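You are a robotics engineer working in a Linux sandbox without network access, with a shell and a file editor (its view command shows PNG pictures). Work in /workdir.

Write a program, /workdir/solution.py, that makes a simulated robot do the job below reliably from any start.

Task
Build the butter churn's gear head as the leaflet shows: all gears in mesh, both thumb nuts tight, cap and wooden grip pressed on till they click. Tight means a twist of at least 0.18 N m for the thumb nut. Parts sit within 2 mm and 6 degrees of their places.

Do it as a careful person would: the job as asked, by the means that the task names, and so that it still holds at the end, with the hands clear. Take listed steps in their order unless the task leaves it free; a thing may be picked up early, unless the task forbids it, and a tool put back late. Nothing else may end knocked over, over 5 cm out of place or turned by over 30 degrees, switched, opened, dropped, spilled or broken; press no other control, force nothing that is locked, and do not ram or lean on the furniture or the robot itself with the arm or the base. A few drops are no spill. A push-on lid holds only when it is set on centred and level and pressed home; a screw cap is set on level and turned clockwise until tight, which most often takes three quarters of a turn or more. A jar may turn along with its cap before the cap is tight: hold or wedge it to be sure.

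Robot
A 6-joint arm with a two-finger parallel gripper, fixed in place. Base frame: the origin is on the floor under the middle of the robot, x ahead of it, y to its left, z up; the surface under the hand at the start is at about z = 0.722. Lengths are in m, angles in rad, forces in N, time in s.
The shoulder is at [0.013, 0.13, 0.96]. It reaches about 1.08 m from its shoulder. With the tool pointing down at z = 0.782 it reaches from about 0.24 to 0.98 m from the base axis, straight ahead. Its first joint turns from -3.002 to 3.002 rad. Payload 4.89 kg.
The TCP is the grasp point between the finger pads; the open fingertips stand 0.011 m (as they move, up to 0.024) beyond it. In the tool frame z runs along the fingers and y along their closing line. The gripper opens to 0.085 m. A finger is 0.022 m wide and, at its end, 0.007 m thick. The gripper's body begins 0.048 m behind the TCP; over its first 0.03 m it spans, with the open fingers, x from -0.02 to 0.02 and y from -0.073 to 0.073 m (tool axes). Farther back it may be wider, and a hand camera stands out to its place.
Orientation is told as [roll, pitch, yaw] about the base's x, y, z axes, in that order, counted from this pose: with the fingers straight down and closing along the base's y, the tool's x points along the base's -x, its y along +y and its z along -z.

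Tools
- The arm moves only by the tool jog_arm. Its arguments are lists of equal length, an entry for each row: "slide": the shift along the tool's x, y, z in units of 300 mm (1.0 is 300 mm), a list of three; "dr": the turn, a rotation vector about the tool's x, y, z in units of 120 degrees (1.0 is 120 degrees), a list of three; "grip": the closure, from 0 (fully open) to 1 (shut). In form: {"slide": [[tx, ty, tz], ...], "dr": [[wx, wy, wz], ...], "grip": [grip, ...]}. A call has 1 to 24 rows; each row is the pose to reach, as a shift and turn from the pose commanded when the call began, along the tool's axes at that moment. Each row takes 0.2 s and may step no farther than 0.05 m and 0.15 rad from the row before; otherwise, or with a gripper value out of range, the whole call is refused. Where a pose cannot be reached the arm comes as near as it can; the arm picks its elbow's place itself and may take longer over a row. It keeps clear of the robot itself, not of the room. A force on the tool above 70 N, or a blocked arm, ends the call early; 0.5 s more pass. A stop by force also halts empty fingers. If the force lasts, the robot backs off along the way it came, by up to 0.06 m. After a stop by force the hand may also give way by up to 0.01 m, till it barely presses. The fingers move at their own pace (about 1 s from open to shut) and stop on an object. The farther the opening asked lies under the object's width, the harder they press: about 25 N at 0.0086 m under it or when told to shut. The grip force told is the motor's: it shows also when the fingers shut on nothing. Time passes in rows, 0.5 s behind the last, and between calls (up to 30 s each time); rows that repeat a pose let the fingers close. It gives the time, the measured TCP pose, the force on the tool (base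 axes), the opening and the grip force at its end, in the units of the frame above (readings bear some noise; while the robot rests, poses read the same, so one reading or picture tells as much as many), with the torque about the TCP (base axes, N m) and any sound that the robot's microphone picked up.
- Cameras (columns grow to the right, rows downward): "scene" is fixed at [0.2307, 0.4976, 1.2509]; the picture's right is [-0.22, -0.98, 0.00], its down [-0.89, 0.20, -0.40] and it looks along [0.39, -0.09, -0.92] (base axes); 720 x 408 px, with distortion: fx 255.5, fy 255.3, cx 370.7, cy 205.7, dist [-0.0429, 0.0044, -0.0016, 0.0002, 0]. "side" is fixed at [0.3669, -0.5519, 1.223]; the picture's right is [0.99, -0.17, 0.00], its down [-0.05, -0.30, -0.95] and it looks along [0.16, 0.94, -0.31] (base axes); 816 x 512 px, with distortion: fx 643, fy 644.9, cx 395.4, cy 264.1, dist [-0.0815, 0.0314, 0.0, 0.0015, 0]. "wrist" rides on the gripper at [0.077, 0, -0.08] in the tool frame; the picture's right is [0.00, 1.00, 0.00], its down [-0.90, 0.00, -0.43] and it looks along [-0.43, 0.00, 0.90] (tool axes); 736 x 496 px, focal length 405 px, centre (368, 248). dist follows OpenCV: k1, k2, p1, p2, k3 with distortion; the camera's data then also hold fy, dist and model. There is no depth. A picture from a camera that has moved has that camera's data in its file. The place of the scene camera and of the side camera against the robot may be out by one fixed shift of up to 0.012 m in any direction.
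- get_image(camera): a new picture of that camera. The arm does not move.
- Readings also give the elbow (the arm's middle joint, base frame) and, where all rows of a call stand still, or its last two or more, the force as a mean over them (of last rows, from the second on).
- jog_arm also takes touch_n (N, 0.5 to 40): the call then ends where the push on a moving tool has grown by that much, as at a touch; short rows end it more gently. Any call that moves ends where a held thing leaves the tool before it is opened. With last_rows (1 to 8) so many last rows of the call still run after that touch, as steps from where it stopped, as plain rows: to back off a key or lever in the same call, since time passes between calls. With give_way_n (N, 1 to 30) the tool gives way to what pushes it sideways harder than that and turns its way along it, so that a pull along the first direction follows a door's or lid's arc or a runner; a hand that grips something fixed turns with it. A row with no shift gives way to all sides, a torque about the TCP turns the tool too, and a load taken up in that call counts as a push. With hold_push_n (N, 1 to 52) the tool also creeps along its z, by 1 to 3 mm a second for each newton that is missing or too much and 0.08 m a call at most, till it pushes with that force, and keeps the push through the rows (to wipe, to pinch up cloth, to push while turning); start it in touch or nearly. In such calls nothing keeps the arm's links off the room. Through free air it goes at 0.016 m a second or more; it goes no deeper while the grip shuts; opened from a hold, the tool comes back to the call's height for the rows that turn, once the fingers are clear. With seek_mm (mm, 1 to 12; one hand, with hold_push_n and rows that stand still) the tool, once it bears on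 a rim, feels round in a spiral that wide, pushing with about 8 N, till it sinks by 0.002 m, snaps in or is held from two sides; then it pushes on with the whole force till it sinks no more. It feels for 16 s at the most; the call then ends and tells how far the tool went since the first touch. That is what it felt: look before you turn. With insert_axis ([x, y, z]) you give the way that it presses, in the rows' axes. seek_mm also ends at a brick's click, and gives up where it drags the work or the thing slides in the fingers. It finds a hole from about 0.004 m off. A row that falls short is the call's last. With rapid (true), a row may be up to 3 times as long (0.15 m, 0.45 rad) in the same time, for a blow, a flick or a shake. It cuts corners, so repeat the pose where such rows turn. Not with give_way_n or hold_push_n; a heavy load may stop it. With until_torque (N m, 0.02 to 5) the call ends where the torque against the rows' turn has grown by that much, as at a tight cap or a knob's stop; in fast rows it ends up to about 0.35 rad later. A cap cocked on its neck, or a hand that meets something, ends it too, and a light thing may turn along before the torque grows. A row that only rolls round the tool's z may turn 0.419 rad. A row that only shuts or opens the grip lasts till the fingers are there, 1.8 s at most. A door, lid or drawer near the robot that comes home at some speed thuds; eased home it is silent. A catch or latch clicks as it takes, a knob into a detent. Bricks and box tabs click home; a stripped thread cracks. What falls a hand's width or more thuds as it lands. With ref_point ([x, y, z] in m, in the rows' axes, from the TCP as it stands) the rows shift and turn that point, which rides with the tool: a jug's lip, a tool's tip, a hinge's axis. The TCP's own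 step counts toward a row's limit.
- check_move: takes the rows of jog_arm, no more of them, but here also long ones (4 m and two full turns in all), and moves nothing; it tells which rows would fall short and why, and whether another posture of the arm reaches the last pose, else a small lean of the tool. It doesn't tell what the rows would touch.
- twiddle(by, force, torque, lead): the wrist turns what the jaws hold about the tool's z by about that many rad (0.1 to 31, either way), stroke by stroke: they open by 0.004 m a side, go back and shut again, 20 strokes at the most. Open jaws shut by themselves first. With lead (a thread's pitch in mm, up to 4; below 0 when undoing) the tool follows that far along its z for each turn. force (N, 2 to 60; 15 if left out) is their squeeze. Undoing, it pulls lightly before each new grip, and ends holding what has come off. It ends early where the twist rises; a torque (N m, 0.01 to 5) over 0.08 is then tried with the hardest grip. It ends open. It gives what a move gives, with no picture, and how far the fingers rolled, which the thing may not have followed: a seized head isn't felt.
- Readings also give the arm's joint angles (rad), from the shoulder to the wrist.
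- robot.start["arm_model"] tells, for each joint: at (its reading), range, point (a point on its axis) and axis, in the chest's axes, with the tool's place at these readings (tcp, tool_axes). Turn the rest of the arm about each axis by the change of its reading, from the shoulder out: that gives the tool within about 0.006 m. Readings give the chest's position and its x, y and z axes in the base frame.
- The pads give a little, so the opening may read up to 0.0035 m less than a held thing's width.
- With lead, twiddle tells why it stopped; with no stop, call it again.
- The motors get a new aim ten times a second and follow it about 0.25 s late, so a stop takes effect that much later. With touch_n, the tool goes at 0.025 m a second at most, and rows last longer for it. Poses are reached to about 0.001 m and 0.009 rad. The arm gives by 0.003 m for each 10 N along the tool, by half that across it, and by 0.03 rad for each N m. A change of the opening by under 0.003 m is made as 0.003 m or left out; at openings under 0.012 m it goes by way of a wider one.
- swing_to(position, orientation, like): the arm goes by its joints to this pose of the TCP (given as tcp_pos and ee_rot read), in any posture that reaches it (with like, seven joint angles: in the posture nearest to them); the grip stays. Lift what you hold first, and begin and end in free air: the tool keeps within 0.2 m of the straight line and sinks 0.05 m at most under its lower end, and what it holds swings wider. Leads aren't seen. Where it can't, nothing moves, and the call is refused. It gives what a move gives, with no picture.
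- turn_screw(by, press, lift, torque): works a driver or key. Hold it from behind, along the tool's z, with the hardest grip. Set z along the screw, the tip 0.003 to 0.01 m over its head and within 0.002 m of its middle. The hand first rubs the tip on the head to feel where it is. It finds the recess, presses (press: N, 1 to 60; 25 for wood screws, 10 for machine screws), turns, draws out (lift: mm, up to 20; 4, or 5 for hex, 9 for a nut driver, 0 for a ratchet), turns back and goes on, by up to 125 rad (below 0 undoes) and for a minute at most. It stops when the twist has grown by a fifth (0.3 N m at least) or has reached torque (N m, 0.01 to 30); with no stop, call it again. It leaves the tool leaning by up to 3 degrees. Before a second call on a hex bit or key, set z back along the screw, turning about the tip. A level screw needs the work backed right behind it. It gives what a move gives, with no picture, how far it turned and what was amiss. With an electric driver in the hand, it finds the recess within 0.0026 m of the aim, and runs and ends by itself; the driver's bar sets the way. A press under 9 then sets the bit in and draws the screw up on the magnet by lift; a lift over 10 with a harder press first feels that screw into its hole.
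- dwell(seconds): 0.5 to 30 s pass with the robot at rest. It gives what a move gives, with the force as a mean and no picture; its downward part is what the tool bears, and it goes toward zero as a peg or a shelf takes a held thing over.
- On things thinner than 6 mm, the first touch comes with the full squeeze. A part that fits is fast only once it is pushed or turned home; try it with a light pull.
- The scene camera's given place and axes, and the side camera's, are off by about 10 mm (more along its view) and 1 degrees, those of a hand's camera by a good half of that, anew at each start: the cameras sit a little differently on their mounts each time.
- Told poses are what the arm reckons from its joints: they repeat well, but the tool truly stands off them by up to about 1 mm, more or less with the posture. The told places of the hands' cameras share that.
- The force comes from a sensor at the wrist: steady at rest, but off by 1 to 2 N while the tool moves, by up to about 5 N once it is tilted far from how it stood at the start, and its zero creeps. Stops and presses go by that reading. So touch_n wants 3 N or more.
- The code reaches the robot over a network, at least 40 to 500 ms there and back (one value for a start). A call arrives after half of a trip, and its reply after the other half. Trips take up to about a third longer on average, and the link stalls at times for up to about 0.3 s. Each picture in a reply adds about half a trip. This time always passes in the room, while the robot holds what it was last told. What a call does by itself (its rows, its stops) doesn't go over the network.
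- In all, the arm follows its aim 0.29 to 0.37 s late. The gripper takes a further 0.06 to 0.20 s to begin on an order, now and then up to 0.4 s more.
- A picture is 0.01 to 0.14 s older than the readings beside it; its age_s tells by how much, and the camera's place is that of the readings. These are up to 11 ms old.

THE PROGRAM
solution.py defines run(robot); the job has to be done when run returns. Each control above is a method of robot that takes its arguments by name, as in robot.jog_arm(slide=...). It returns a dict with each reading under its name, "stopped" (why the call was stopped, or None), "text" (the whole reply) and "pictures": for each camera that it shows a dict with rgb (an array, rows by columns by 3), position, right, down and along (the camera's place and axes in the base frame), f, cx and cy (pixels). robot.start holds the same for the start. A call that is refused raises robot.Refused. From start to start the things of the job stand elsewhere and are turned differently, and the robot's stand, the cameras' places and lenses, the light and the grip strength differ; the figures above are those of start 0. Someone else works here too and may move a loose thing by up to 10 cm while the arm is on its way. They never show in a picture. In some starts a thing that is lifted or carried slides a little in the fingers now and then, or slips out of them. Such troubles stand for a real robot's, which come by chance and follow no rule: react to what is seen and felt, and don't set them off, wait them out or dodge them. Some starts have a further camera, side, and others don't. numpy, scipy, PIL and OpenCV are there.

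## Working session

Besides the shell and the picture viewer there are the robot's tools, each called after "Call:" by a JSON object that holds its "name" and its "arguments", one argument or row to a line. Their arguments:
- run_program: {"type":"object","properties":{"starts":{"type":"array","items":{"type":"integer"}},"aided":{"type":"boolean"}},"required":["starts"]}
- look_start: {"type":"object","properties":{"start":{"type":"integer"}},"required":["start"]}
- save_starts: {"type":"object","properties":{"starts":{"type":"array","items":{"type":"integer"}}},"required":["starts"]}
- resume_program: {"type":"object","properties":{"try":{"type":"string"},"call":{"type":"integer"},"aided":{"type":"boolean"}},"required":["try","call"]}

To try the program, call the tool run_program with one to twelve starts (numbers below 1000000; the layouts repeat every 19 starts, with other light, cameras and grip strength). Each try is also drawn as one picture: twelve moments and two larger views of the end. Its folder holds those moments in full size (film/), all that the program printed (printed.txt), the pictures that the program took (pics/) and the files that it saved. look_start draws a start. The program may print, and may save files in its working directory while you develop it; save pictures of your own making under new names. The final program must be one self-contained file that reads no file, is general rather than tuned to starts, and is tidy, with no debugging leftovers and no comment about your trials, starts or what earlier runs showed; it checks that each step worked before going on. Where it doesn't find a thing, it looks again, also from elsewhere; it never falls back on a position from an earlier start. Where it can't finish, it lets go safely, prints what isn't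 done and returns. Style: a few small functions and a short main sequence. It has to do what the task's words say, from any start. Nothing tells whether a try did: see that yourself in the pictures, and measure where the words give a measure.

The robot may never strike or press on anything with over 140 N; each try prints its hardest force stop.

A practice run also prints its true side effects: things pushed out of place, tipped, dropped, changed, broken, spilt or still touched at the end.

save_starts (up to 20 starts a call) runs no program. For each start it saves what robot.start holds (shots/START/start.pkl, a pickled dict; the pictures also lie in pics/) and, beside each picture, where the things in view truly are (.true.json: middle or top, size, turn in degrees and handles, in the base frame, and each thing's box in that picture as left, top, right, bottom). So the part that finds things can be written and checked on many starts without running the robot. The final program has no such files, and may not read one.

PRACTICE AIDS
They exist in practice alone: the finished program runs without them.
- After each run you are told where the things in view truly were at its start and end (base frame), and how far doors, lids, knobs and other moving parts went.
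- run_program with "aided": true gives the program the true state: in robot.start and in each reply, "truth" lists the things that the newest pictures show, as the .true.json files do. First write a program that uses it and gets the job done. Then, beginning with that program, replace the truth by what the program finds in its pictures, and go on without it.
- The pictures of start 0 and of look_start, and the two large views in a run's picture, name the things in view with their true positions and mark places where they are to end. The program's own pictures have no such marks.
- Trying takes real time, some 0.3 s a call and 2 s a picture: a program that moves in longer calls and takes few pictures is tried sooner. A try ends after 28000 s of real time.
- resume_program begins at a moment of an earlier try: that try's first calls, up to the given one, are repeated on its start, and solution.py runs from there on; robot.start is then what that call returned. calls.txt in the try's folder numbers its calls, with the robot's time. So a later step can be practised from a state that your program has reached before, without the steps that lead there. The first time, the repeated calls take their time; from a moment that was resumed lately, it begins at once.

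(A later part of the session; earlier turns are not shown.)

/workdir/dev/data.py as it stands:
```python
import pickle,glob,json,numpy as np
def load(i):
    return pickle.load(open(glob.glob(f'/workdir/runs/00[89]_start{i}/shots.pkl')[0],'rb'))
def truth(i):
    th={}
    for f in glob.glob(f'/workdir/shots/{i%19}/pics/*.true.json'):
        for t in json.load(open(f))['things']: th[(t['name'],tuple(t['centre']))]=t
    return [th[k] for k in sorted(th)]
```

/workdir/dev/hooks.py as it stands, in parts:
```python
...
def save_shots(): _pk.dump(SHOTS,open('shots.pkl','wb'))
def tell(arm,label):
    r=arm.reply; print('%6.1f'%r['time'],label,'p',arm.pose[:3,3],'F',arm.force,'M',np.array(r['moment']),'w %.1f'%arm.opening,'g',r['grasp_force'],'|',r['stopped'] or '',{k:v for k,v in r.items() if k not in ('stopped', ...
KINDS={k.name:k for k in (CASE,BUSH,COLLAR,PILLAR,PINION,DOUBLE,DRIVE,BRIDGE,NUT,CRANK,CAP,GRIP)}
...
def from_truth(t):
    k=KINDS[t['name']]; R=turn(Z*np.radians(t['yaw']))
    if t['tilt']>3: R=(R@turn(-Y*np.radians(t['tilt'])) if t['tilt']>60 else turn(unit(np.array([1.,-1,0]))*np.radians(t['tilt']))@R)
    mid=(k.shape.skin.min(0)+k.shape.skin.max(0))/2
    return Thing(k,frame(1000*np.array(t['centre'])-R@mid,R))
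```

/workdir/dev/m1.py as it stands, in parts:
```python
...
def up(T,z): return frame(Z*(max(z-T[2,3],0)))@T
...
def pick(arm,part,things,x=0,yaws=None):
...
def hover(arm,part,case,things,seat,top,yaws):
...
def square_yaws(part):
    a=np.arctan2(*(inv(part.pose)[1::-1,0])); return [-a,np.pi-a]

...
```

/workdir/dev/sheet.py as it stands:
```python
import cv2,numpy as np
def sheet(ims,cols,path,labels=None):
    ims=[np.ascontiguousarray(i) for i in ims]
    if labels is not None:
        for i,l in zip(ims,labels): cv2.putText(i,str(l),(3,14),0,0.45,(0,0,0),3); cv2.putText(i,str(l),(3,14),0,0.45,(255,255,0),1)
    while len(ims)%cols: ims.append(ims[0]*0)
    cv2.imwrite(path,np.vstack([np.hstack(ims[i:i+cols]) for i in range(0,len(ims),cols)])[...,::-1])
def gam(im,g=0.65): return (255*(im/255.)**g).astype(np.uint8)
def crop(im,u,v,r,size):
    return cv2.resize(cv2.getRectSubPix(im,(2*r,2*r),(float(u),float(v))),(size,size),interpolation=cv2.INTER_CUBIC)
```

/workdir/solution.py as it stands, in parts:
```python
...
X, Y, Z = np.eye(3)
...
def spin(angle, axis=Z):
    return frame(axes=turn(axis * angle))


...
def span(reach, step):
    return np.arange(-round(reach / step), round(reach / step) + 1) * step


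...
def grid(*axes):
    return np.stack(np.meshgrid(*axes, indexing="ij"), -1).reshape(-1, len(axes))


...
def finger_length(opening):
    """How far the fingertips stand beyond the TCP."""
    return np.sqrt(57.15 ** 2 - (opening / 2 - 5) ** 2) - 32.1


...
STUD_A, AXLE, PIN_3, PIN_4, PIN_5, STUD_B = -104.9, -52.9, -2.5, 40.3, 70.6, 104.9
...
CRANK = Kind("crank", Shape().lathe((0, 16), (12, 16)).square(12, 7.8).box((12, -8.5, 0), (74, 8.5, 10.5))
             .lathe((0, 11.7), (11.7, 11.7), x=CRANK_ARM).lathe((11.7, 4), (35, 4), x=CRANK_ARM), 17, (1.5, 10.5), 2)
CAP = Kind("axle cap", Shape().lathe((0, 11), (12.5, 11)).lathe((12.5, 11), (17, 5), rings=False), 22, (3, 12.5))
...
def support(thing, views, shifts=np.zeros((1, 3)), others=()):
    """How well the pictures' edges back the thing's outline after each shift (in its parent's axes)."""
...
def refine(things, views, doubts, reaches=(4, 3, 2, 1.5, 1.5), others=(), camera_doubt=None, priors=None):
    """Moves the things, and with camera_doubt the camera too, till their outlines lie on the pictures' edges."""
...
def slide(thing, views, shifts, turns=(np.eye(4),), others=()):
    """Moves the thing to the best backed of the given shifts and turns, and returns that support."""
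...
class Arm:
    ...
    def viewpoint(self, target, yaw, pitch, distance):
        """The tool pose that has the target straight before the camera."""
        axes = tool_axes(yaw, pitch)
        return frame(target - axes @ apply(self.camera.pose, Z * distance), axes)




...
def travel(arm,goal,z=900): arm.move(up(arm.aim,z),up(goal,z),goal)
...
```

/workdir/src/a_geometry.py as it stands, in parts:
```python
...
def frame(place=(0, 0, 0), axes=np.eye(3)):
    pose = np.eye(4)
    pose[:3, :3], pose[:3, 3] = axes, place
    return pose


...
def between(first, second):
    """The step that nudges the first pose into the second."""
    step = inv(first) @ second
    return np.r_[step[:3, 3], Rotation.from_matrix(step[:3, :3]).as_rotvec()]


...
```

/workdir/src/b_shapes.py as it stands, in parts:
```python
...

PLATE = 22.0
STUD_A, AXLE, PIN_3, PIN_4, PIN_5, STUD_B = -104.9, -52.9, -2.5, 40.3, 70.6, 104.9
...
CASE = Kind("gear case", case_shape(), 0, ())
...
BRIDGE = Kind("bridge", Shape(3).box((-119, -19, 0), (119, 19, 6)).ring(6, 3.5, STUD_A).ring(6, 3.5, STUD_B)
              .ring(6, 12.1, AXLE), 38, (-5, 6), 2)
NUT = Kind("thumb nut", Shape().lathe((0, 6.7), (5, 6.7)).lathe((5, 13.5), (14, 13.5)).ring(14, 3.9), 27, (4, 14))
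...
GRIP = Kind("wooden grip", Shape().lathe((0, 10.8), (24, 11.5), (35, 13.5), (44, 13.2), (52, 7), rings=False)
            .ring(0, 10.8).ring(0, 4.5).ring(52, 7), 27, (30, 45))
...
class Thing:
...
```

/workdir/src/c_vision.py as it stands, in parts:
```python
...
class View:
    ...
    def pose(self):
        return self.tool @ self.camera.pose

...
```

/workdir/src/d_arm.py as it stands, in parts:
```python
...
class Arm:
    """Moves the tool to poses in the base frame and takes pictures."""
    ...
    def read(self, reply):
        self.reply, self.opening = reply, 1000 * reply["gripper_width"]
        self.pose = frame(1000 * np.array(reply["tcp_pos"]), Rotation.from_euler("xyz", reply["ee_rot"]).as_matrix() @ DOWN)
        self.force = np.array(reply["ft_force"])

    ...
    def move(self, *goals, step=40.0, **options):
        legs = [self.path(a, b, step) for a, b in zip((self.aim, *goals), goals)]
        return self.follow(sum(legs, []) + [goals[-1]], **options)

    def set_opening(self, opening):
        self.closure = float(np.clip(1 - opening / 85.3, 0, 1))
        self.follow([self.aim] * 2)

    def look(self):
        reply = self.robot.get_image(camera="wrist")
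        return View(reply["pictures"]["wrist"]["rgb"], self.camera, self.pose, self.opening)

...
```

```bash
cd /workdir && cut -c1-190 runs/011_start8/printed.txt | head -75
```

```text
cal 0.7275869561656446 0.43463255847073884 [0.63] [0.88] [  3.78   1.9  -13.18  -0.25  -0.16  -0.2 ] pads [-0.68 -0.03  0.1  -0.03 -0.03  0.05] case [501.96 466.65 730.57] [ 0. -0.  1.]
wide bush found 0.85 0.86 [ 0.09 -0.22  0.01 -0.    0.    0.  ] clear 12.4
  38.5 down p [675.5 355.3 759.4] F [ 0.  -0.3  0.2] M [ 0.08 -0.01  0.01] w 34.4 g 0.1 |  
   err [-0.68 -0.24 -0.15  0.11 -0.2  -0.03]
  40.4 shut p [675.5 355.3 759.5] F [ 0.3 -0.3  0.6] M [0.07 0.02 0.02] w 22.1 g 42.7 |  {'mean force': [0.13, -0.28, 0.44]}
  44.4 hover p [530.8 512.1 866.3] F [ 0.3 -0.4  0.2] M [0.07 0.03 0.02] w 22.1 g 43.0 |  
   inhand [ 0.17  0.04 -0.07] [-0.02  0.32 -0.  ] [0.73] case [-0.2  -0.27 -0.1  -0.   -0.01 -0.02] [0.48]
   err [ 0.08 -0.25 -0.21  0.04  0.    0.13]
  48.1   h 74.0/73.6 p [530.4 512.2 854.4] F [ 0.1 -0.4  0.6] M [0.1  0.02 0.  ] w 22.1 g 42.6 |  
  50.2   h 67.5/67.6 p [530.5 512.1 847.9] F [-0.1 -0.6  0.5] M [ 0.12 -0.02  0.02] w 22.1 g 43.1 |  
  59.9   h 10.6/10.0 p [530.6 512.5 791. ] F [-0.3 -0.6  0.4] M [ 0.11 -0.07  0.01] w 22.1 g 42.4 |  
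  61.5   h 7.3/7.0 p [530.3 512.4 787.7] F [-0.1 -0.4  0.3] M [ 0.06 -0.04  0.01] w 22.1 g 43.3 |  
  64.6 left p [530.4 512.6 880.1] F [ 0.1 -0.5 -0.4] M [0.1  0.01 0.  ] w 31.7 g 0.0 |  
pinion found 0.57 0.60 [-0.18 -0.36  0.03 -0.   -0.   -0.  ] clear 16.2
  74.4 down p [753.6 475.1 765.5] F [ 0.  -0.4  0.6] M [ 0.08 -0.03  0.01] w 29.6 g 0.1 |  
   err [-0.53  0.33 -0.56 -0.12 -0.07 -0.22]
  76.3 shut p [753.6 475.1 765.6] F [ 0.  -0.3  0.8] M [ 0.09 -0.03  0.01] w 17.6 g 42.4 |  {'mean force': [-0.04, -0.31, 0.71]}
  79.9 hover p [480.8 433.3 825.7] F [-0.3 -0.5  0. ] M [ 0.07 -0.05  0.01] w 17.6 g 43.2 |  
   inhand [-0.05  0.03 -0.15] [ 0.02 -0.09 -0.  ] [0.57] case [ 0.4   0.37  0.04 -0.01  0.   -0.07] [0.66]
   err [-0.46 -0.48 -0.27  0.03 -0.01 -0.  ]
  83.7   h 26.9/26.0 p [481.2 432.7 814.3] F [-0.3  0.4 -0.1] M [ 0.08 -0.03  0.02] w 17.6 g 42.8 |  
  85.7   h 20.3/20.0 p [481.1 432.7 807.7] F [-0.2 -0.5  0.3] M [ 0.11 -0.04  0.01] w 17.6 g 42.8 |  
  88.2   h 10.4/10.0 p [481.2 432.7 797.8] F [-0.1 -0.1  0.1] M [ 0.04 -0.02  0.02] w 17.6 g 43.4 |  
  90.8   h -0.7/-1.5 p [481.5 432.9 786.7] F [-0.2 -0.3  0.5] M [ 0.03 -0.03  0.  ] w 17.6 g 42.7 |  
  93.9 left p [481.  432.8 880.3] F [-0.3 -0.2 -0.3] M [ 0.06 -0.05  0.  ] w 27.5 g 0.0 |  
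pinion found 0.49 0.50 [ 0.34  0.08  0.03 -0.    0.   -0.  ] clear 46.4
 105.0 down p [831.1  97.2 765.6] F [ 0.3 -0.7  0.8] M [0.12 0.03 0.01] w 29.6 g 0.0 |  
   err [-0.32  0.42 -0.66  0.24 -0.11 -0.26]
 106.7 shut p [831.   97.2 765.7] F [ 0.2 -0.6  1. ] M [0.12 0.01 0.01] w 17.6 g 42.8 |  {'mean force': [0.3, -0.57, 0.94]}
 111.5 hover p [465.2 406.8 826. ] F [ 0.1 -0.4  0. ] M [ 0.09 -0.01  0.02] w 17.6 g 43.2 |  
   inhand [ 0.21  0.17 -0.02] [ 0.05 -0.05  0.  ] [0.54] case [-0.01  0.26  0.18  0.01 -0.    0.06] [0.67]
   err [-0.29  0.   -0.45  0.03 -0.06 -0.06]
 115.3   h 26.2/26.0 p [465.3 407.  814.1] F [-0.2 -0.5  0.1] M [ 0.09 -0.02  0.02] w 17.6 g 43.1 |  
 117.1   h 20.7/20.0 p [465.2 407.  808.6] F [-0.2 -0.3  0.4] M [ 0.08 -0.01  0.01] w 17.6 g 43.1 |  
 119.5   h 10.2/10.0 p [464.8 406.8 798. ] F [ 0.1 -0.5  0.1] M [0.09 0.01 0.02] w 17.6 g 43.0 |  
 122.2   h -0.8/-1.5 p [465.  407.1 787.1] F [ 0.  -0.4  0.5] M [ 0.07 -0.01  0.02] w 17.6 g 42.7 |  
 125.4 left p [465.3 407.3 880.5] F [-0.1 -0.6 -0.3] M [ 0.1  -0.04 -0.01] w 28.5 g 0.0 |  
double gear found 0.62 0.62 [ 0.5  -0.1   0.09  0.    0.    0.  ] clear 72.3
 135.1 down p [346.8 606.8 779. ] F [ 0.  -0.7  0.5] M [ 0.12 -0.02  0.01] w 32.3 g 0.0 |  
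   err [-0.24 -0.23 -0.08  0.15  0.17 -0.02]
 136.9 shut p [346.8 606.7 779.1] F [-0.3 -0.8  1.5] M [0.17 0.11 0.02] w 20.0 g 42.4 |  {'mean force': [-0.11, -0.78, 0.67]}
 140.4 hover p [503.7 468.3 839.1] F [ 0.2 -0.6 -1.7] M [0.09 0.02 0.02] w 20.0 g 42.5 |  
   inhand [ 0.15  0.07 -0.13] [ 0.04 -0.02  0.  ] [0.55] case [-0.19 -0.63 -0.04  0.   -0.    0.03] [0.49]
   err [-0.72 -0.14  0.03 -0.06 -0.19  0.03]
 144.1   h 26.3/26.0 p [503.9 469.7 827.3] F [ 0.  -0.7 -1.8] M [0.05 0.02 0.03] w 19.5 g 43.2 |  
 146.2   h 20.7/20.0 p [503.9 469.8 821.7] F [-0.4 -0.8 -1.9] M [ 0.09 -0.03  0.02] w 19.5 g 42.8 |  
 148.7   h 9.7/10.0 p [503.7 469.6 810.7] F [ 0.  -0.8 -1.9] M [ 0.14 -0.01  0.  ] w 19.5 g 42.5 |  
 151.3   h -0.5/-1.5 p [503.7 469.5 800.5] F [-0.2 -1.3  0.9] M [ 0.18 -0.03  0.03] w 19.5 g 42.9 |  
 154.4 left p [503.5 469.4 880.5] F [ 0.2 -0.7  0.1] M [ 0.12  0.02 -0.01] w 30.4 g 0.1 |  
drive gear found 0.59 0.60 [-0.36 -0.28 -0.19 -0.   -0.   -0.  ] clear 82.9
 164.5 down p [444.8 749.2 802.5] F [ 0.  -0.4  0.7] M [ 0.1  -0.01  0.01] w 26.4 g 0.0 |  
   err [-0.31 -0.86 -0.69  0.07 -0.2   0.18]
 166.3 shut p [444.8 749.1 802.6] F [-0.5 -0.6  0.4] M [ 0.18 -0.08  0.04] w 14.7 g 42.6 |  {'mean force': [-0.41, -0.59, 0.87]}
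 169.6 hover p [530.3 511.9 909.7] F [ 0.2 -0.4 -2.6] M [0.09 0.01 0.02] w 14.7 g 42.6 |  
   inhand [0.17 0.08 0.4 ] [-0.02 -0.04 -0.  ] [0.54] case [-0.04 -0.04 -0.    0.   -0.   -0.  ] [0.3]
   err [-0.11  0.18 -0.36  0.07  0.04 -0.2 ]
 173.3   h 62.7/62.6 p [530.3 512.  898. ] F [-0.5 -1.2 -2.5] M [ 0.19 -0.08  0.01] w 14.7 g 42.3 |  
 175.4   h 57.1/56.6 p [530.5 512.3 892.4] F [-0.3 -0.8 -2.4] M [ 0.11 -0.07  0.03] w 14.7 g 42.6 |  
 183.6   h 10.3/10.0 p [530.5 512.4 845.6] F [-0.1 -1.2 -2.2] M [0.13 0.01 0.02] w 14.7 g 43.6 |  
 186.3   h -0.2/-1.5 p [530.5 512.4 835.1] F [-0.1 -0.9 -2. ] M [ 0.13 -0.05  0.01] w 14.7 g 42.9 | stopped in row 9: the force on the tool changed by as much as was asked; the commanded pos
 189.2 left p [530.  512.2 879.8] F [ 0.  -0.8 -0.3] M [ 0.13 -0.01  0.01] w 24.8 g 0.1 |  
pillar found 0.55 0.55 [ 0.57  0.42 -0.02  0.   -0.   -0.  ] clear 24.2
 198.7 down p [674.7 538.8 772.6] F [ 0.1 -1.1  0.4] M [ 0.18 -0.02 -0.01] w 29.6 g 0.1 |  
   err [-0.04 -0.21  0.29 -0.18  0.11 -0.17]
 200.5 shut p [674.7 538.8 772.8] F [ 0.1 -1.   0.6] M [ 0.17 -0.02 -0.01] w 17.3 g 42.6 |  {'mean force': [0.03, -1.1, 0.47]}
 203.7 hover p [558.  555.2 852.2] F [-0.2 -0.7  0. ] M [ 0.1  -0.05  0.02] w 17.3 g 42.9 |  
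   inhand [ 0.08 -0.1   0.33] [ 0.02 -0.05 -0.  ] [0.53] case [ 0.03 -0.16 -0.02  0.02 -0.01 -0.07] [0.5]
   err [ 0.21 -0.57  0.17 -0.28  0.11  0.24]
 207.4   h 45.8/46.0 p [558.2 555.4 840.6] F [-0.1 -0.8 -0.3] M [ 0.13 -0.03  0.02] w 17.3 g 43.3 |  
 209.4   h 40.3/40.0 p [558.1 555.7 835.1] F [-0.1 -0.6  0.1] M [ 0.11 -0.03 -0.02] w 17.3 g 42.8 |  
 214.5   h 10.0/10.0 p [557.9 555.6 804.8] F [ 0.  -0.4 -0.3] M [ 0.07 -0.02  0.02] w 17.3 g 42.8 |  
 217.1   h -0.9/-1.5 p [557.7 555.7 793.9] F [-0.1 -0.9  1. ] M [ 0.15 -0.04  0.01] w 17.3 g 43.1 |  
 220.2 left p [557.8 555.7 880. ] F [-0.3 -0.9 -0.4] M [ 0.15 -0.06  0.  ] w 28.5 g 0.2 |  
pillar found 0.64 0.64 [ 0.32  0.35 -0.01  0.   -0.    0.  ] clear 29.8
 230.4 down p [794.9 426.6 772.9] F [ 0.  -0.7  0.4] M [ 0.12 -0.01  0.01] w 30.4 g 0.1 |  
```

View /workdir/runs/011_start8/film.png

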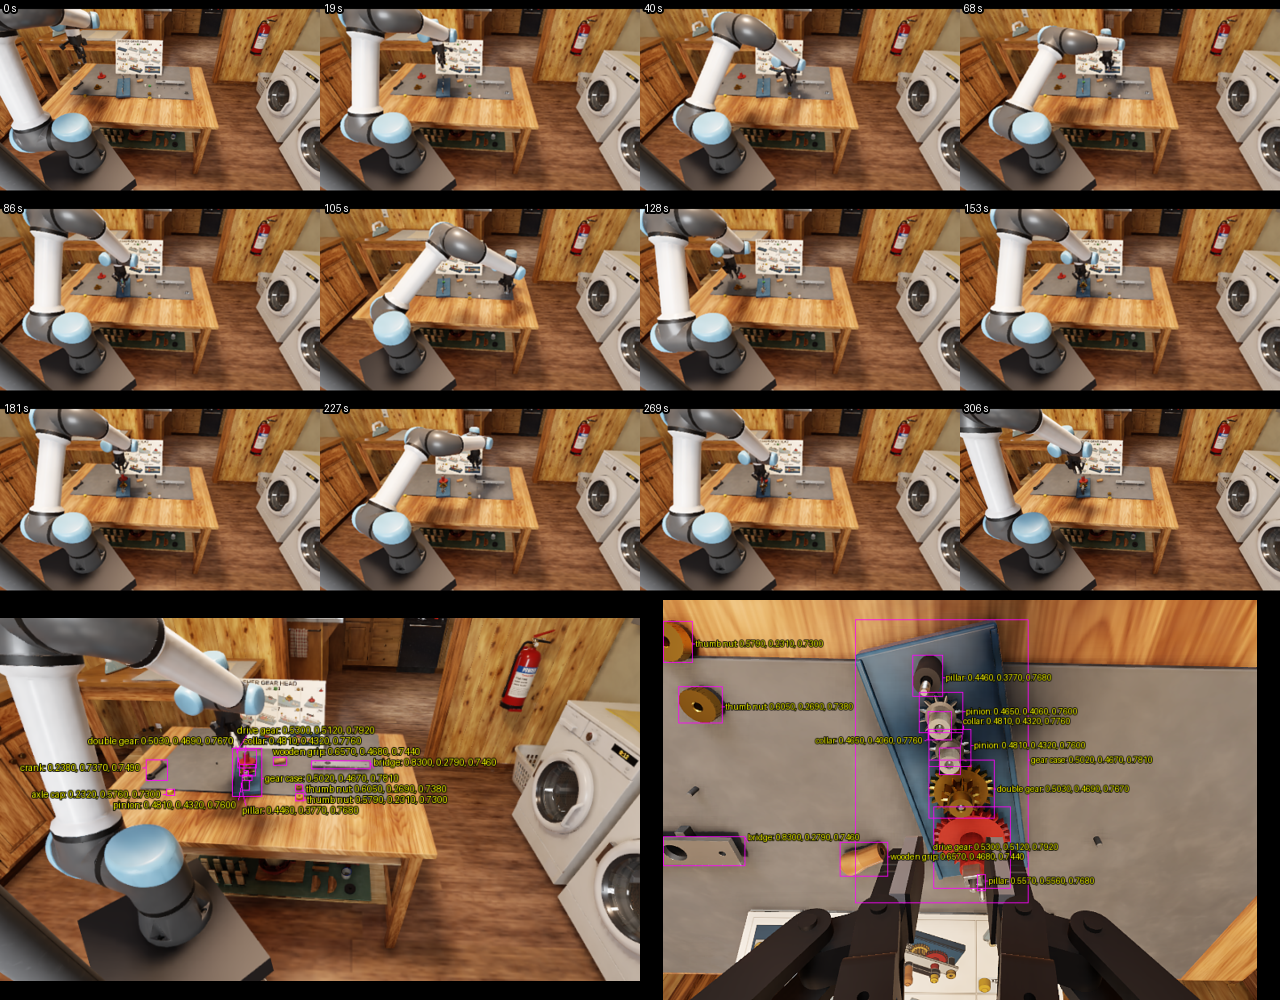

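```bash
cd /workdir && grep stopped runs/011_start8/printed.txt | cut -c100-; tail -3 runs/011_start8/calls.txt; sed -i 's/^PLATE = 22.0/PLATE = 21.0/; s/^PIN_TOPS = .*/PIN_TOPS = {STUD_A: 71.5, AXLE: 99.2, PIN_3: 51.5, PIN_4: 51.5, PIN_5: 51.5, STUD_B: 71.5}/' src/b_shapes.py
sed -e '/^def run/,$d' dev/m1.py > dev/m0.py
cat >> dev/m0.py <<'E'
def restore(robot,path):
    cam,told,L=_pk.load(open(path,'rb'))
    robot.start=dict(robot.start); pic=robot.get_image(camera='wrist'); 
    if 'tcp_pos' not in robot.start: robot.start=dict(robot.dwell(seconds=.5))
    robot.start['pictures']=pic['pictures']
    arm=Arm(robot); arm.camera.pose,arm.camera.told=cam,told; arm.closure=1-arm.opening/85.3
    things=[]
    for n,p,on in L: t=Thing(KINDS[n],p); t.on=on; things.append(t)
    for u in pic.get('truth') or []:
        if u['name']=='wooden grip': [t for t in things if t.kind is GRIP][0].pose=from_truth(u).pose
    return arm,things
def store(arm,things): _pk.dump((arm.camera.pose,arm.camera.told,[(t.kind.name,t.pose,getattr(t,'on',0)) for t in things]),open('state.pkl','wb'))
E
cat > dev/m2.py <<'E'
def run(robot):
    arm,things=restore(robot,'/workdir/runs/011_start8/state.pkl'); get=lambda k:[t for t in things if t.kind is k and not getattr(t,'on',0)][-1]
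    case=get(CASE); case.pose=case.pose@frame(Z*.3)
    try:
        b=get(BRIDGE); pick(arm,b,things)
        tool,h=hover(arm,b,case,things,frame([0,0,PLATE+32]),99.2,[0]); v=arm.look()
        arm.move(tool(40)); 
        for hh in (30,22,16,12,5,-1.5):
            ok=arm.move(tool(hh),step=1.2,touch_n=8); tell(arm,'  h %.1f/%.1f'%(between(tool(0),arm.pose)[2]*-1,hh)); print(between(tool(hh),arm.pose)*[1,1,1,57,57,57])
            if hh==22: arm.look()
            if not ok: break
        arm.set_opening(50); arm.move(up(arm.aim,880)); b.pose,b.held,b.on=tool(0)@b.pose,False,1; arm.look()
        n=get(NUT); pick(arm,n,things)
        tool,h=hover(arm,n,case,things,frame([STUD_B,0,PLATE+38]),71.5,square_yaws(n))
        arm.move(tool(16)); ok=arm.move(tool(0),step=.8,touch_n=5); tell(arm,'  h %.1f'%(between(tool(0),arm.pose)[2]*-1)); arm.look()
        for i in range(5):
            arm.read(robot.twiddle(by=12.5,lead=1.0,torque=0.25,force=15)); arm.aim=arm.pose; tell(arm,'  tw h %.1f'%(between(tool(0),arm.pose)[2]*-1)); print(arm.reply['text'][:500]); arm.look()
            if arm.reply['stopped'] or 'twist' in arm.reply['text'][:300]: break
        n.pose,n.held,n.on=tool(0)@n.pose,False,1
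        arm.set_opening(40); arm.move(up(arm.aim,880))
        store(arm,things)
    finally: save_shots()
E
./build dev/hooks.py dev/m0.py dev/m2.py
```

```text
 stopped in row 9: the force on the tool changed by as much as was asked; the commanded pose now lies on the row's line, as far along as the tool got {'stopped in row 9': "the force on the tool changed by as much as was asked; the commanded pose now lies on the row's line, as far along as the tool got"}
158 304.2 s jog_arm
159 305.9 s jog_arm
160 306.1 s get_image
```

Call:
{"name": "resume_program", "arguments": {
  "try": "011_start8",
  "call": 160,
  "aided": true
}}

```text
start 8: the program ran to its end; ended at 540 s after 44 calls; force stops 0; side effects: none; picture: runs/012_start8/film.png
truly, at the start (base frame, m): gear case middle [0.502, 0.467, 0.781], turned -122.0 degrees; wide bush middle [0.675, 0.356, 0.737], turned -36.0 degrees; pinion middle [0.831, 0.097, 0.739], turned -149.0 degrees; collar middle [0.642, 0.198, 0.738], turned 24.0 degrees; pinion middle [0.753, 0.475, 0.739], turned 63.0 degrees; collar middle [0.651, 0.381, 0.738], turned -156.0 degrees; double gear middle [0.346, 0.607, 0.746], turned -10.0 degrees; drive gear middle [0.444, 0.75, 0.76], turned 62.0 degrees; pillar middle [0.795, 0.427, 0.747], turned -118.0 degrees; pillar middle [0.674, 0.539, 0.747], turned -44.0 degrees; bridge middle [0.83, 0.279, 0.746], turned -45.0 degrees; crank middle [0.238, 0.737, 0.749], turned 36.0 degrees; thumb nut middle [0.605, 0.269, 0.738], turned -154.0 degrees; thumb nut middle [0.579, 0.231, 0.73], turned 127.0 degrees; axle cap middle [0.232, 0.576, 0.73], turned 131.0 degrees; wooden grip middle [0.655, 0.462, 0.744], turned 158.0 degrees
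truly, at the end (base frame, m): gear case middle [0.502, 0.467, 0.781], turned -122.0 degrees; wide bush middle [0.53, 0.512, 0.758], turned 43.0 degrees; pinion middle [0.465, 0.406, 0.76], turned -91.0 degrees; collar middle [0.481, 0.432, 0.776], turned 73.0 degrees; pinion middle [0.481, 0.432, 0.76], turned 101.0 degrees; collar middle [0.465, 0.406, 0.776], turned -122.0 degrees; double gear middle [0.503, 0.469, 0.767], turned -3.0 degrees; drive gear middle [0.53, 0.512, 0.792], turned 58.0 degrees; pillar middle [0.446, 0.377, 0.768], turned -78.0 degrees; pillar middle [0.557, 0.556, 0.768], turned -15.0 degrees; bridge middle [0.502, 0.466, 0.787], turned -122.0 degrees; crank middle [0.238, 0.737, 0.749], turned 36.0 degrees; thumb nut middle [0.447, 0.378, 0.797], turned -132.0 degrees; thumb nut middle [0.579, 0.231, 0.73], turned 127.0 degrees; axle cap middle [0.232, 0.576, 0.73], turned 131.0 degrees; wooden grip middle [0.657, 0.467, 0.744], turned 78.0 degrees
22.1] F [-0.1 -1.   0.2] M [ 0.16 -0.03  0.01] w 40.8 g 0.1 |  {'mean force': [-0.17, -0.83, 0.12], 'fingers rolled': 12.497, 'strokes': 5}
time: 408.3
tcp_pos: [0.4464, 0.3774, 0.8221]
ee_rot: [0.01, -0.007, -2.061]
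ft_force: [-0.1, -1.0, 0.2]
mean force: [-0.17, -0.83, 0.12]
moment: [0.16, -0.03, 0.01]
gripper_width: 0.0408
grasp_force: 0.1
joint angles: [0.529, 0.386, 0.0, 2.016, 2.403, 1.583, 2.59]
elbow: [0.195, 0.087, 1.354]
chest position: [0.0001, -0.0002, 0.9601]
chest axes: [[1.0, 0.0, 0.0], [0.0, 1.0, 0.0], [0.0, 0.0, 1.0]]
fingers rolled: 12.497
strokes: 5
 461.9   tw h 0.9 p [445.9 377.3 819.7] F [ 0.3 -0.8  0.5] M [0.12 0.05 0.  ] w 40.8 g 0.1 |  {'mean force': [0.18, -0.74, 0.31], 'fingers rolled': 12.497, 'strokes': 5}
time: 461.9
tcp_pos: [0.4459, 0.3773, 0.8197]
ee_rot: [0.01, -0.003, -1.991]
ft_force: [0.3, -0.8, 0.5]
mean force: [0.18, -0.74, 0.31]
moment: [0.12, 0.05, 0.0]
gripper_width: 0.0408
grasp_force: 0.1
joint angles: [0.529, 0.389, 0.0, 2.021, 2.414, 1.583, 2.52]
elbow: [0.1959, 0.0869, 1.3529]
chest position: [0.0001, -0.0002, 0.9601]
chest axes: [[1.0, 0.0, 0.0], [0.0, 1.0, 0.0], [0.0, 0.0, 1.0]]
fingers rolled: 12.497
strokes: 5
 514.6   tw h -0.5 p [446.4 377.9 818.3] F [ 0.1 -0.3  0.4] M [0.06 0.   0.01] w 40.3 g 0.0 |  {'mean force': [0.07, -0.41, 0.46], 'fingers rolled': 12.497, 'strokes': 5}
time: 514.6
tcp_pos: [0.4464, 0.3779, 0.8183]
ee_rot: [0.004, 0.004, -1.928]
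ft_force: [0.1, -0.3, 0.4]
mean force: [0.07, -0.41, 0.46]
moment: [0.06, 0.0, 0.01]
gripper_width: 0.0403
grasp_force: 0.0
joint angles: [0.524, 0.391, 0.0, 2.023, 2.419, 1.571, 2.452]
elbow: [0.197, 0.087, 1.3529]
chest position: [0.0001, -0.0002, 0.9601]
chest axes: [[1.0, 0.0, 0.0], [0.0, 1.0, 0.0], [0.0, 0.0, 1.0]]
fingers rolled: 12.497
strokes: 5
 536.9   tw h -0.0 p [446.5 377.5 818.8] F [-0.1 -0.6  0.6] M [ 0.1  -0.03  0.01] w 40.0 g 0.1 | the twist at the wrist rose to the torque asked for {'mean force': [0.02, -0.43, 0.62], 'fingers rolled': 0.332, 'strokes': 2}
time: 536.9
tcp_pos: [0.4465, 0.3775, 0.8188]
ee_rot: [0.002, -0.005, 0.78]
ft_force: [-0.1, -0.6, 0.6]
mean force: [0.02, -0.43, 0.62]
moment: [0.1, -0.03, 0.01]
gripper_width: 0.04
grasp_force: 0.1
joint angles: [0.522, 0.391, 0.0, 2.023, 2.417, 1.567, -0.258]
elbow: [0.197, 0.087, 1.3529]
chest position: [0.0001, -0.0002, 0.9601]
chest axes: [[1.0, 0.0, 0.0], [0.0, 1.0, 0.0], [0.0, 0.0, 1.0]]
fingers rolled: 0.332
strokes: 2
stopped: the twist at the wrist rose to the torque asked for
```

```bash
cd /workdir && grep -v -E "^(time|tcp_pos|ee_rot|ft_force|mean force|moment|gripper_w|grasp_f|joint|elbow|chest|fingers|strokes)" runs/012_start8/printed.txt | cut -c1-200; cat >> dev/dv.py <<'E'
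E
cat > dev/show.py <<'E'
"""usage: show.py run idx... -> pics/t.png"""
import sys,pickle,cv2,numpy as np,glob
from sheet import *
S=pickle.load(open(glob.glob(f'/workdir/runs/{sys.argv[1]}*/shots.pkl')[0],'rb'))
I=[int(a) for a in sys.argv[2:]] or range(len(S)); k=1 if len(I)<=4 else .66 if len(I)<=9 else .5
sheet([cv2.resize(gam(cv2.imdecode(S[i]['rgb'],1),.8),None,fx=k,fy=k,interpolation=cv2.INTER_AREA)[::-1,::-1] for i in I],{1:2,.66:3,.5:4}[k],'/workdir/pics/t.png',['%d %.0fs %s'%(i%len(S),S[i]['t'],S[i]['tag'] or '') for i in I]); print(len(S))
E
./py dev/show.py 012 0 1 3 4 6 7 8 10 12
```

```text
bridge found 0.91 0.93 [-0.07  0.05 -0.03 -0.    0.   -0.  ] clear 117.9
 317.6 down p [830.5 279.2 763. ] F [-0.1 -0.8  0.3] M [ 0.13 -0.02  0.  ] w 50.4 g 0.1 |  
   err [-0.19  0.44 -1.72 -0.12 -0.26 -0.09]
 319.2 shut p [830.3 279.1 763.2] F [ 0.2 -1.1  0.5] M [ 0.11 -0.05 -0.01] w 38.1 g 42.8 |  {'mean force': [-0.09, -0.79, 0.46]}
 323.5 hover p [502.1 466.3 858.7] F [ 0.  -0.6 -0.8] M [0.09 0.   0.01] w 38.1 g 42.6 |  
   inhand [-0.48  0.    0.09] [-0.05 -0.29  0.09] [0.82] case [0. 0. 0. 0. 0. 0.] [0.]
 328.5   h 30.2/30.0 p [502.4 467.  834.4] F [-0.1 -0.4 -0.6] M [ 0.08 -0.04  0.  ] w 38.1 g 43.3 |  
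[ 0.62 -0.23 -0.16 -0.26  0.08 -0.1 ]
 330.9   h 21.9/22.0 p [502.5 466.9 826.1] F [-0.1 -0.5 -0.7] M [ 0.08 -0.02  0.  ] w 38.1 g 42.3 |  
[ 0.59 -0.09  0.14 -0.26  0.08 -0.1 ]
 333.4   h 16.6/16.0 p [502.  466.4 820.8] F [ 0.1 -0.5 -1. ] M [0.1  0.01 0.01] w 38.1 g 42.1 |  
[-0.1  -0.24 -0.56 -0.26  0.08 -0.1 ]
 335.3   h 11.9/12.0 p [501.8 466.2 816.1] F [ 0.2 -0.3 -0.4] M [0.07 0.01 0.  ] w 38.1 g 42.6 |  
[-0.37 -0.31  0.14 -0.26  0.08 -0.1 ]
 337.5   h 4.7/5.0 p [501.9 466.4 808.9] F [ 0.2 -0.5 -0.8] M [0.1  0.01 0.01] w 38.1 g 43.1 |  
[-0.15 -0.32  0.34 -0.26  0.08 -0.1 ]
 339.8   h -0.3/-1.5 p [501.9 466.5 803.9] F [0.2 0.1 1.4] M [ 0.08  0.08 -0.01] w 38.1 g 42.3 |  
[-0.06 -0.37 -1.16 -0.26  0.08 -0.1 ]
thumb nut found 0.84 0.84 [ 0.05 -0.08  0.06 -0.    0.   -0.  ] clear 8.1
 354.8 down p [605.6 268.8 759.6] F [ 0.  -0.7  0.4] M [ 0.12 -0.01  0.  ] w 39.2 g 0.1 |  
   err [-0.64 -0.37 -0.12  0.02 -0.13  0.11]
 356.4 shut p [605.6 268.8 759.8] F [ 0.  -0.5  0.6] M [ 0.08 -0.02  0.01] w 26.9 g 42.7 |  {'mean force': [-0.09, -0.64, 0.47]}
 359.9 hover p [446.8 378.  839.6] F [-0.1 -0.8 -0.1] M [ 0.14 -0.02  0.01] w 26.9 g 42.9 |  
   inhand [-0.11  0.02  0.14] [-0.02  0.38 -0.  ] [0.75] case [-0.02 -0.17  0.    0.   -0.   -0.02] [0.03]
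 365.4   h 5.8 p [446.6 377.9 824.6] F [-1.2 -1.1 -0.1] M [0.15 0.04 0.02] w 26.9 g 42.8 | stopped in row 15: the force on the tool changed by as much as was asked; the commanded pose now lies on the 
 408.3   tw h 3.3 p [446.4 377.4 822.1] F [-0.1 -1.   0.2] M [ 0.16 -0.03  0.01] w 40.8 g 0.1 |  {'mean force': [-0.17, -0.83, 0.12], 'fingers rolled': 12.497, 'strokes': 5}
 461.9   tw h 0.9 p [445.9 377.3 819.7] F [ 0.3 -0.8  0.5] M [0.12 0.05 0.  ] w 40.8 g 0.1 |  {'mean force': [0.18, -0.74, 0.31], 'fingers rolled': 12.497, 'strokes': 5}
 514.6   tw h -0.5 p [446.4 377.9 818.3] F [ 0.1 -0.3  0.4] M [0.06 0.   0.01] w 40.3 g 0.0 |  {'mean force': [0.07, -0.41, 0.46], 'fingers rolled': 12.497, 'strokes': 5}
 536.9   tw h -0.0 p [446.5 377.5 818.8] F [-0.1 -0.6  0.6] M [ 0.1  -0.03  0.01] w 40.0 g 0.1 | the twist at the wrist rose to the torque asked for {'mean force': [0.02, -0.43, 0.62], 'fingers rolled
stopped: the twist at the wrist rose to the torque asked forTraceback (most recent call last):
  File "/workdir/dev/show.py", line 6, in <module>
    sheet([cv2.resize(gam(cv2.imdecode(S[i]['rgb'],1),.8),None,fx=k,fy=k,interpolation=cv2.INTER_AREA)[::-1,::-1] for i in I],{1:2,.66:3,.5:4}[k],'/workdir/pics/t.png',['%d %.0fs %s'%(i%len(S),S[i]['t'],S[i]['tag'] or '') for i in I]); print(len(S))
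                                       ~^^^
IndexError: list index out of range
```

View /workdir/pics/t.png

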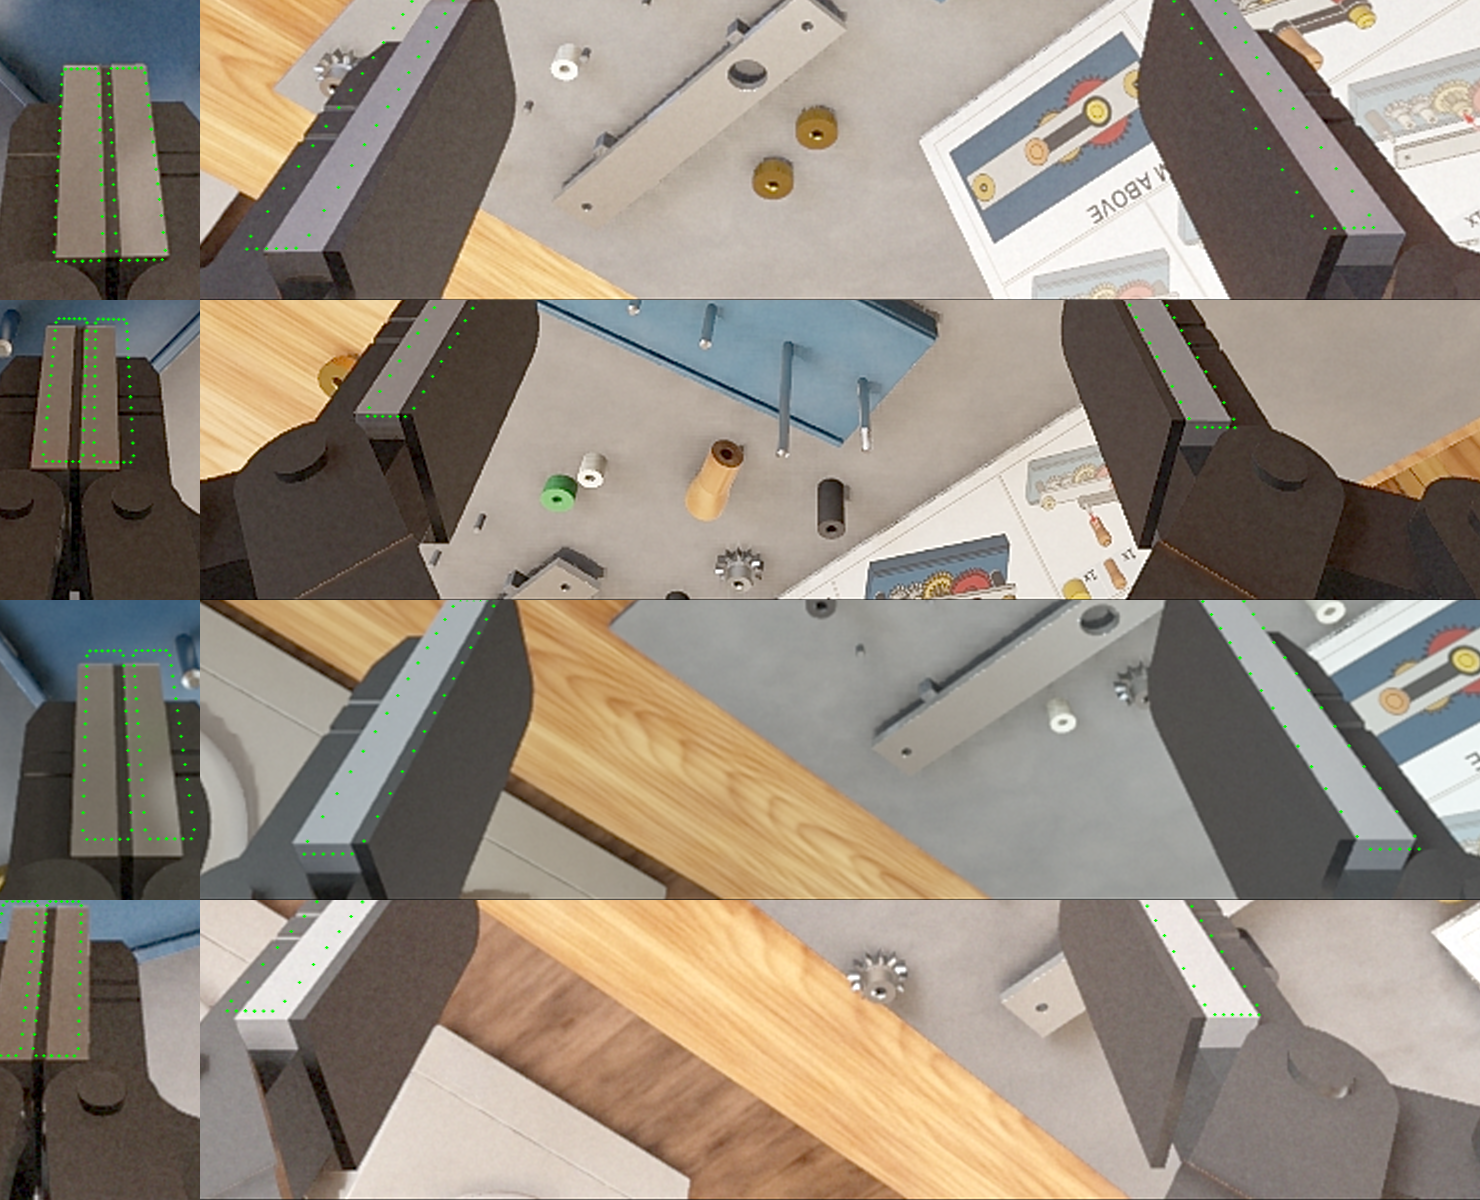

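```bash
cd /workdir && ./py dev/show.py 012 0 1 3 4 5 6 7 9 11
```

```text
12
```

View /workdir/pics/t.png

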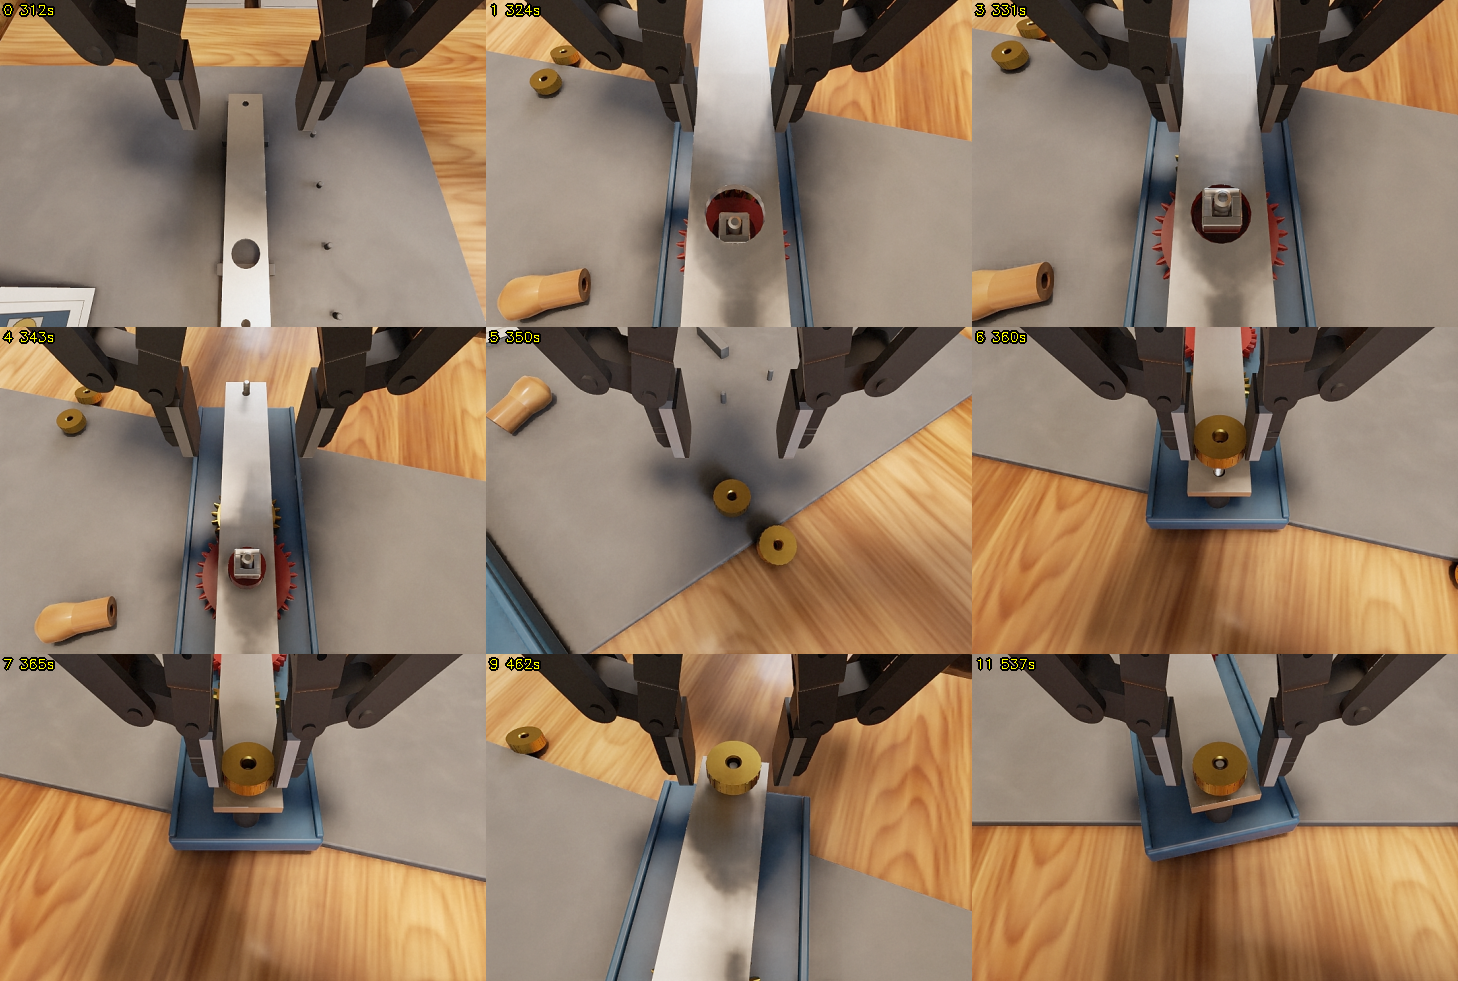

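```bash
cd /workdir && tail -2 runs/012_start8/calls.txt
cat > dev/m3.py <<'E'
def press(arm,top,n):
    arm.set_opening(0); T=frame(top[:3,3]+Z*(finger_length(0)),arm.aim[:3,:3]); 
    arm.move(frame(Z*8)@T); 
    for f in n:
        arm.move(frame(-Z*12)@T,step=.8,touch_n=f); tell(arm,' press %g h %.1f'%(f,arm.pose[2,3]-T[2,3]))
def run(robot):
    arm,things=restore(robot,'/workdir/runs/012_start8/state.pkl'); get=lambda k:[t for t in things if t.kind is k and not getattr(t,'on',0)][-1]
    case=get(CASE)
    try:
        c=get(CRANK); pick(arm,c,things,x=33)
        tool,h=hover(arm,c,case,things,frame([AXLE,0,PLATE+55]),99.2,[0])
        for hh in (16,11,5,-1.5):
            ok=arm.move(tool(hh),step=1.2,touch_n=8); tell(arm,'  h %.1f/%.1f'%(between(tool(0),arm.pose)[2]*-1,hh))
            if not ok: break
        arm.set_opening(30); arm.move(up(arm.aim,900)); c.pose,c.held,c.on=tool(0)@c.pose,False,1; v=arm.look()
        p0=c.pose; refine([c],[v],[[1,1,1,.02,.02,.05]]); print('crank',between(p0,c.pose)*[1,1,1,57,57,57],support(c,[v]))
        n=get(CAP); pick(arm,n,things)
        tool,h=hover(arm,n,case,things,frame([AXLE,0,PLATE+68]),99.2,square_yaws(n))
        arm.move(tool(13))
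        for f in (5,8,8,10):
            ok=arm.move(tool(-8),step=.6,touch_n=f); tell(arm,'  h %.1f'%(between(tool(0),arm.pose)[2]*-1))
        arm.look(); arm.set_opening(34); arm.move(up(arm.aim,900)); n.pose,n.held,n.on=tool(0)@n.pose,False,1; v=arm.look()
        p0=n.pose; refine([n],[v],[[.3,.3,3,.02,.02,.05]]); print('cap',between(p0,n.pose)*[1,1,1,57,57,57],support(n,[v]))
        g=get(GRIP); V=[]
        for yaw in (0,1.6):
            travel(arm,arm.viewpoint(g.middle,yaw,0,230)); arm.set_opening(60); V.append(arm.look())
        print('grip',slide(g,V,grid(span(10,1),span(10,1),span(1,1)),[frame(Z*26)@spin(a,X)@frame(-Z*26) for a in span(.3,.1)])); refine([g],V,[[3,3,3,.1,.1,.001]]); print(support(g,V),g.pose)
        store(arm,things)
    finally: save_shots()
E
./build dev/hooks.py dev/m0.py dev/m3.py
```

```text
203 538.6 s jog_arm
204 540.0 s jog_arm
```

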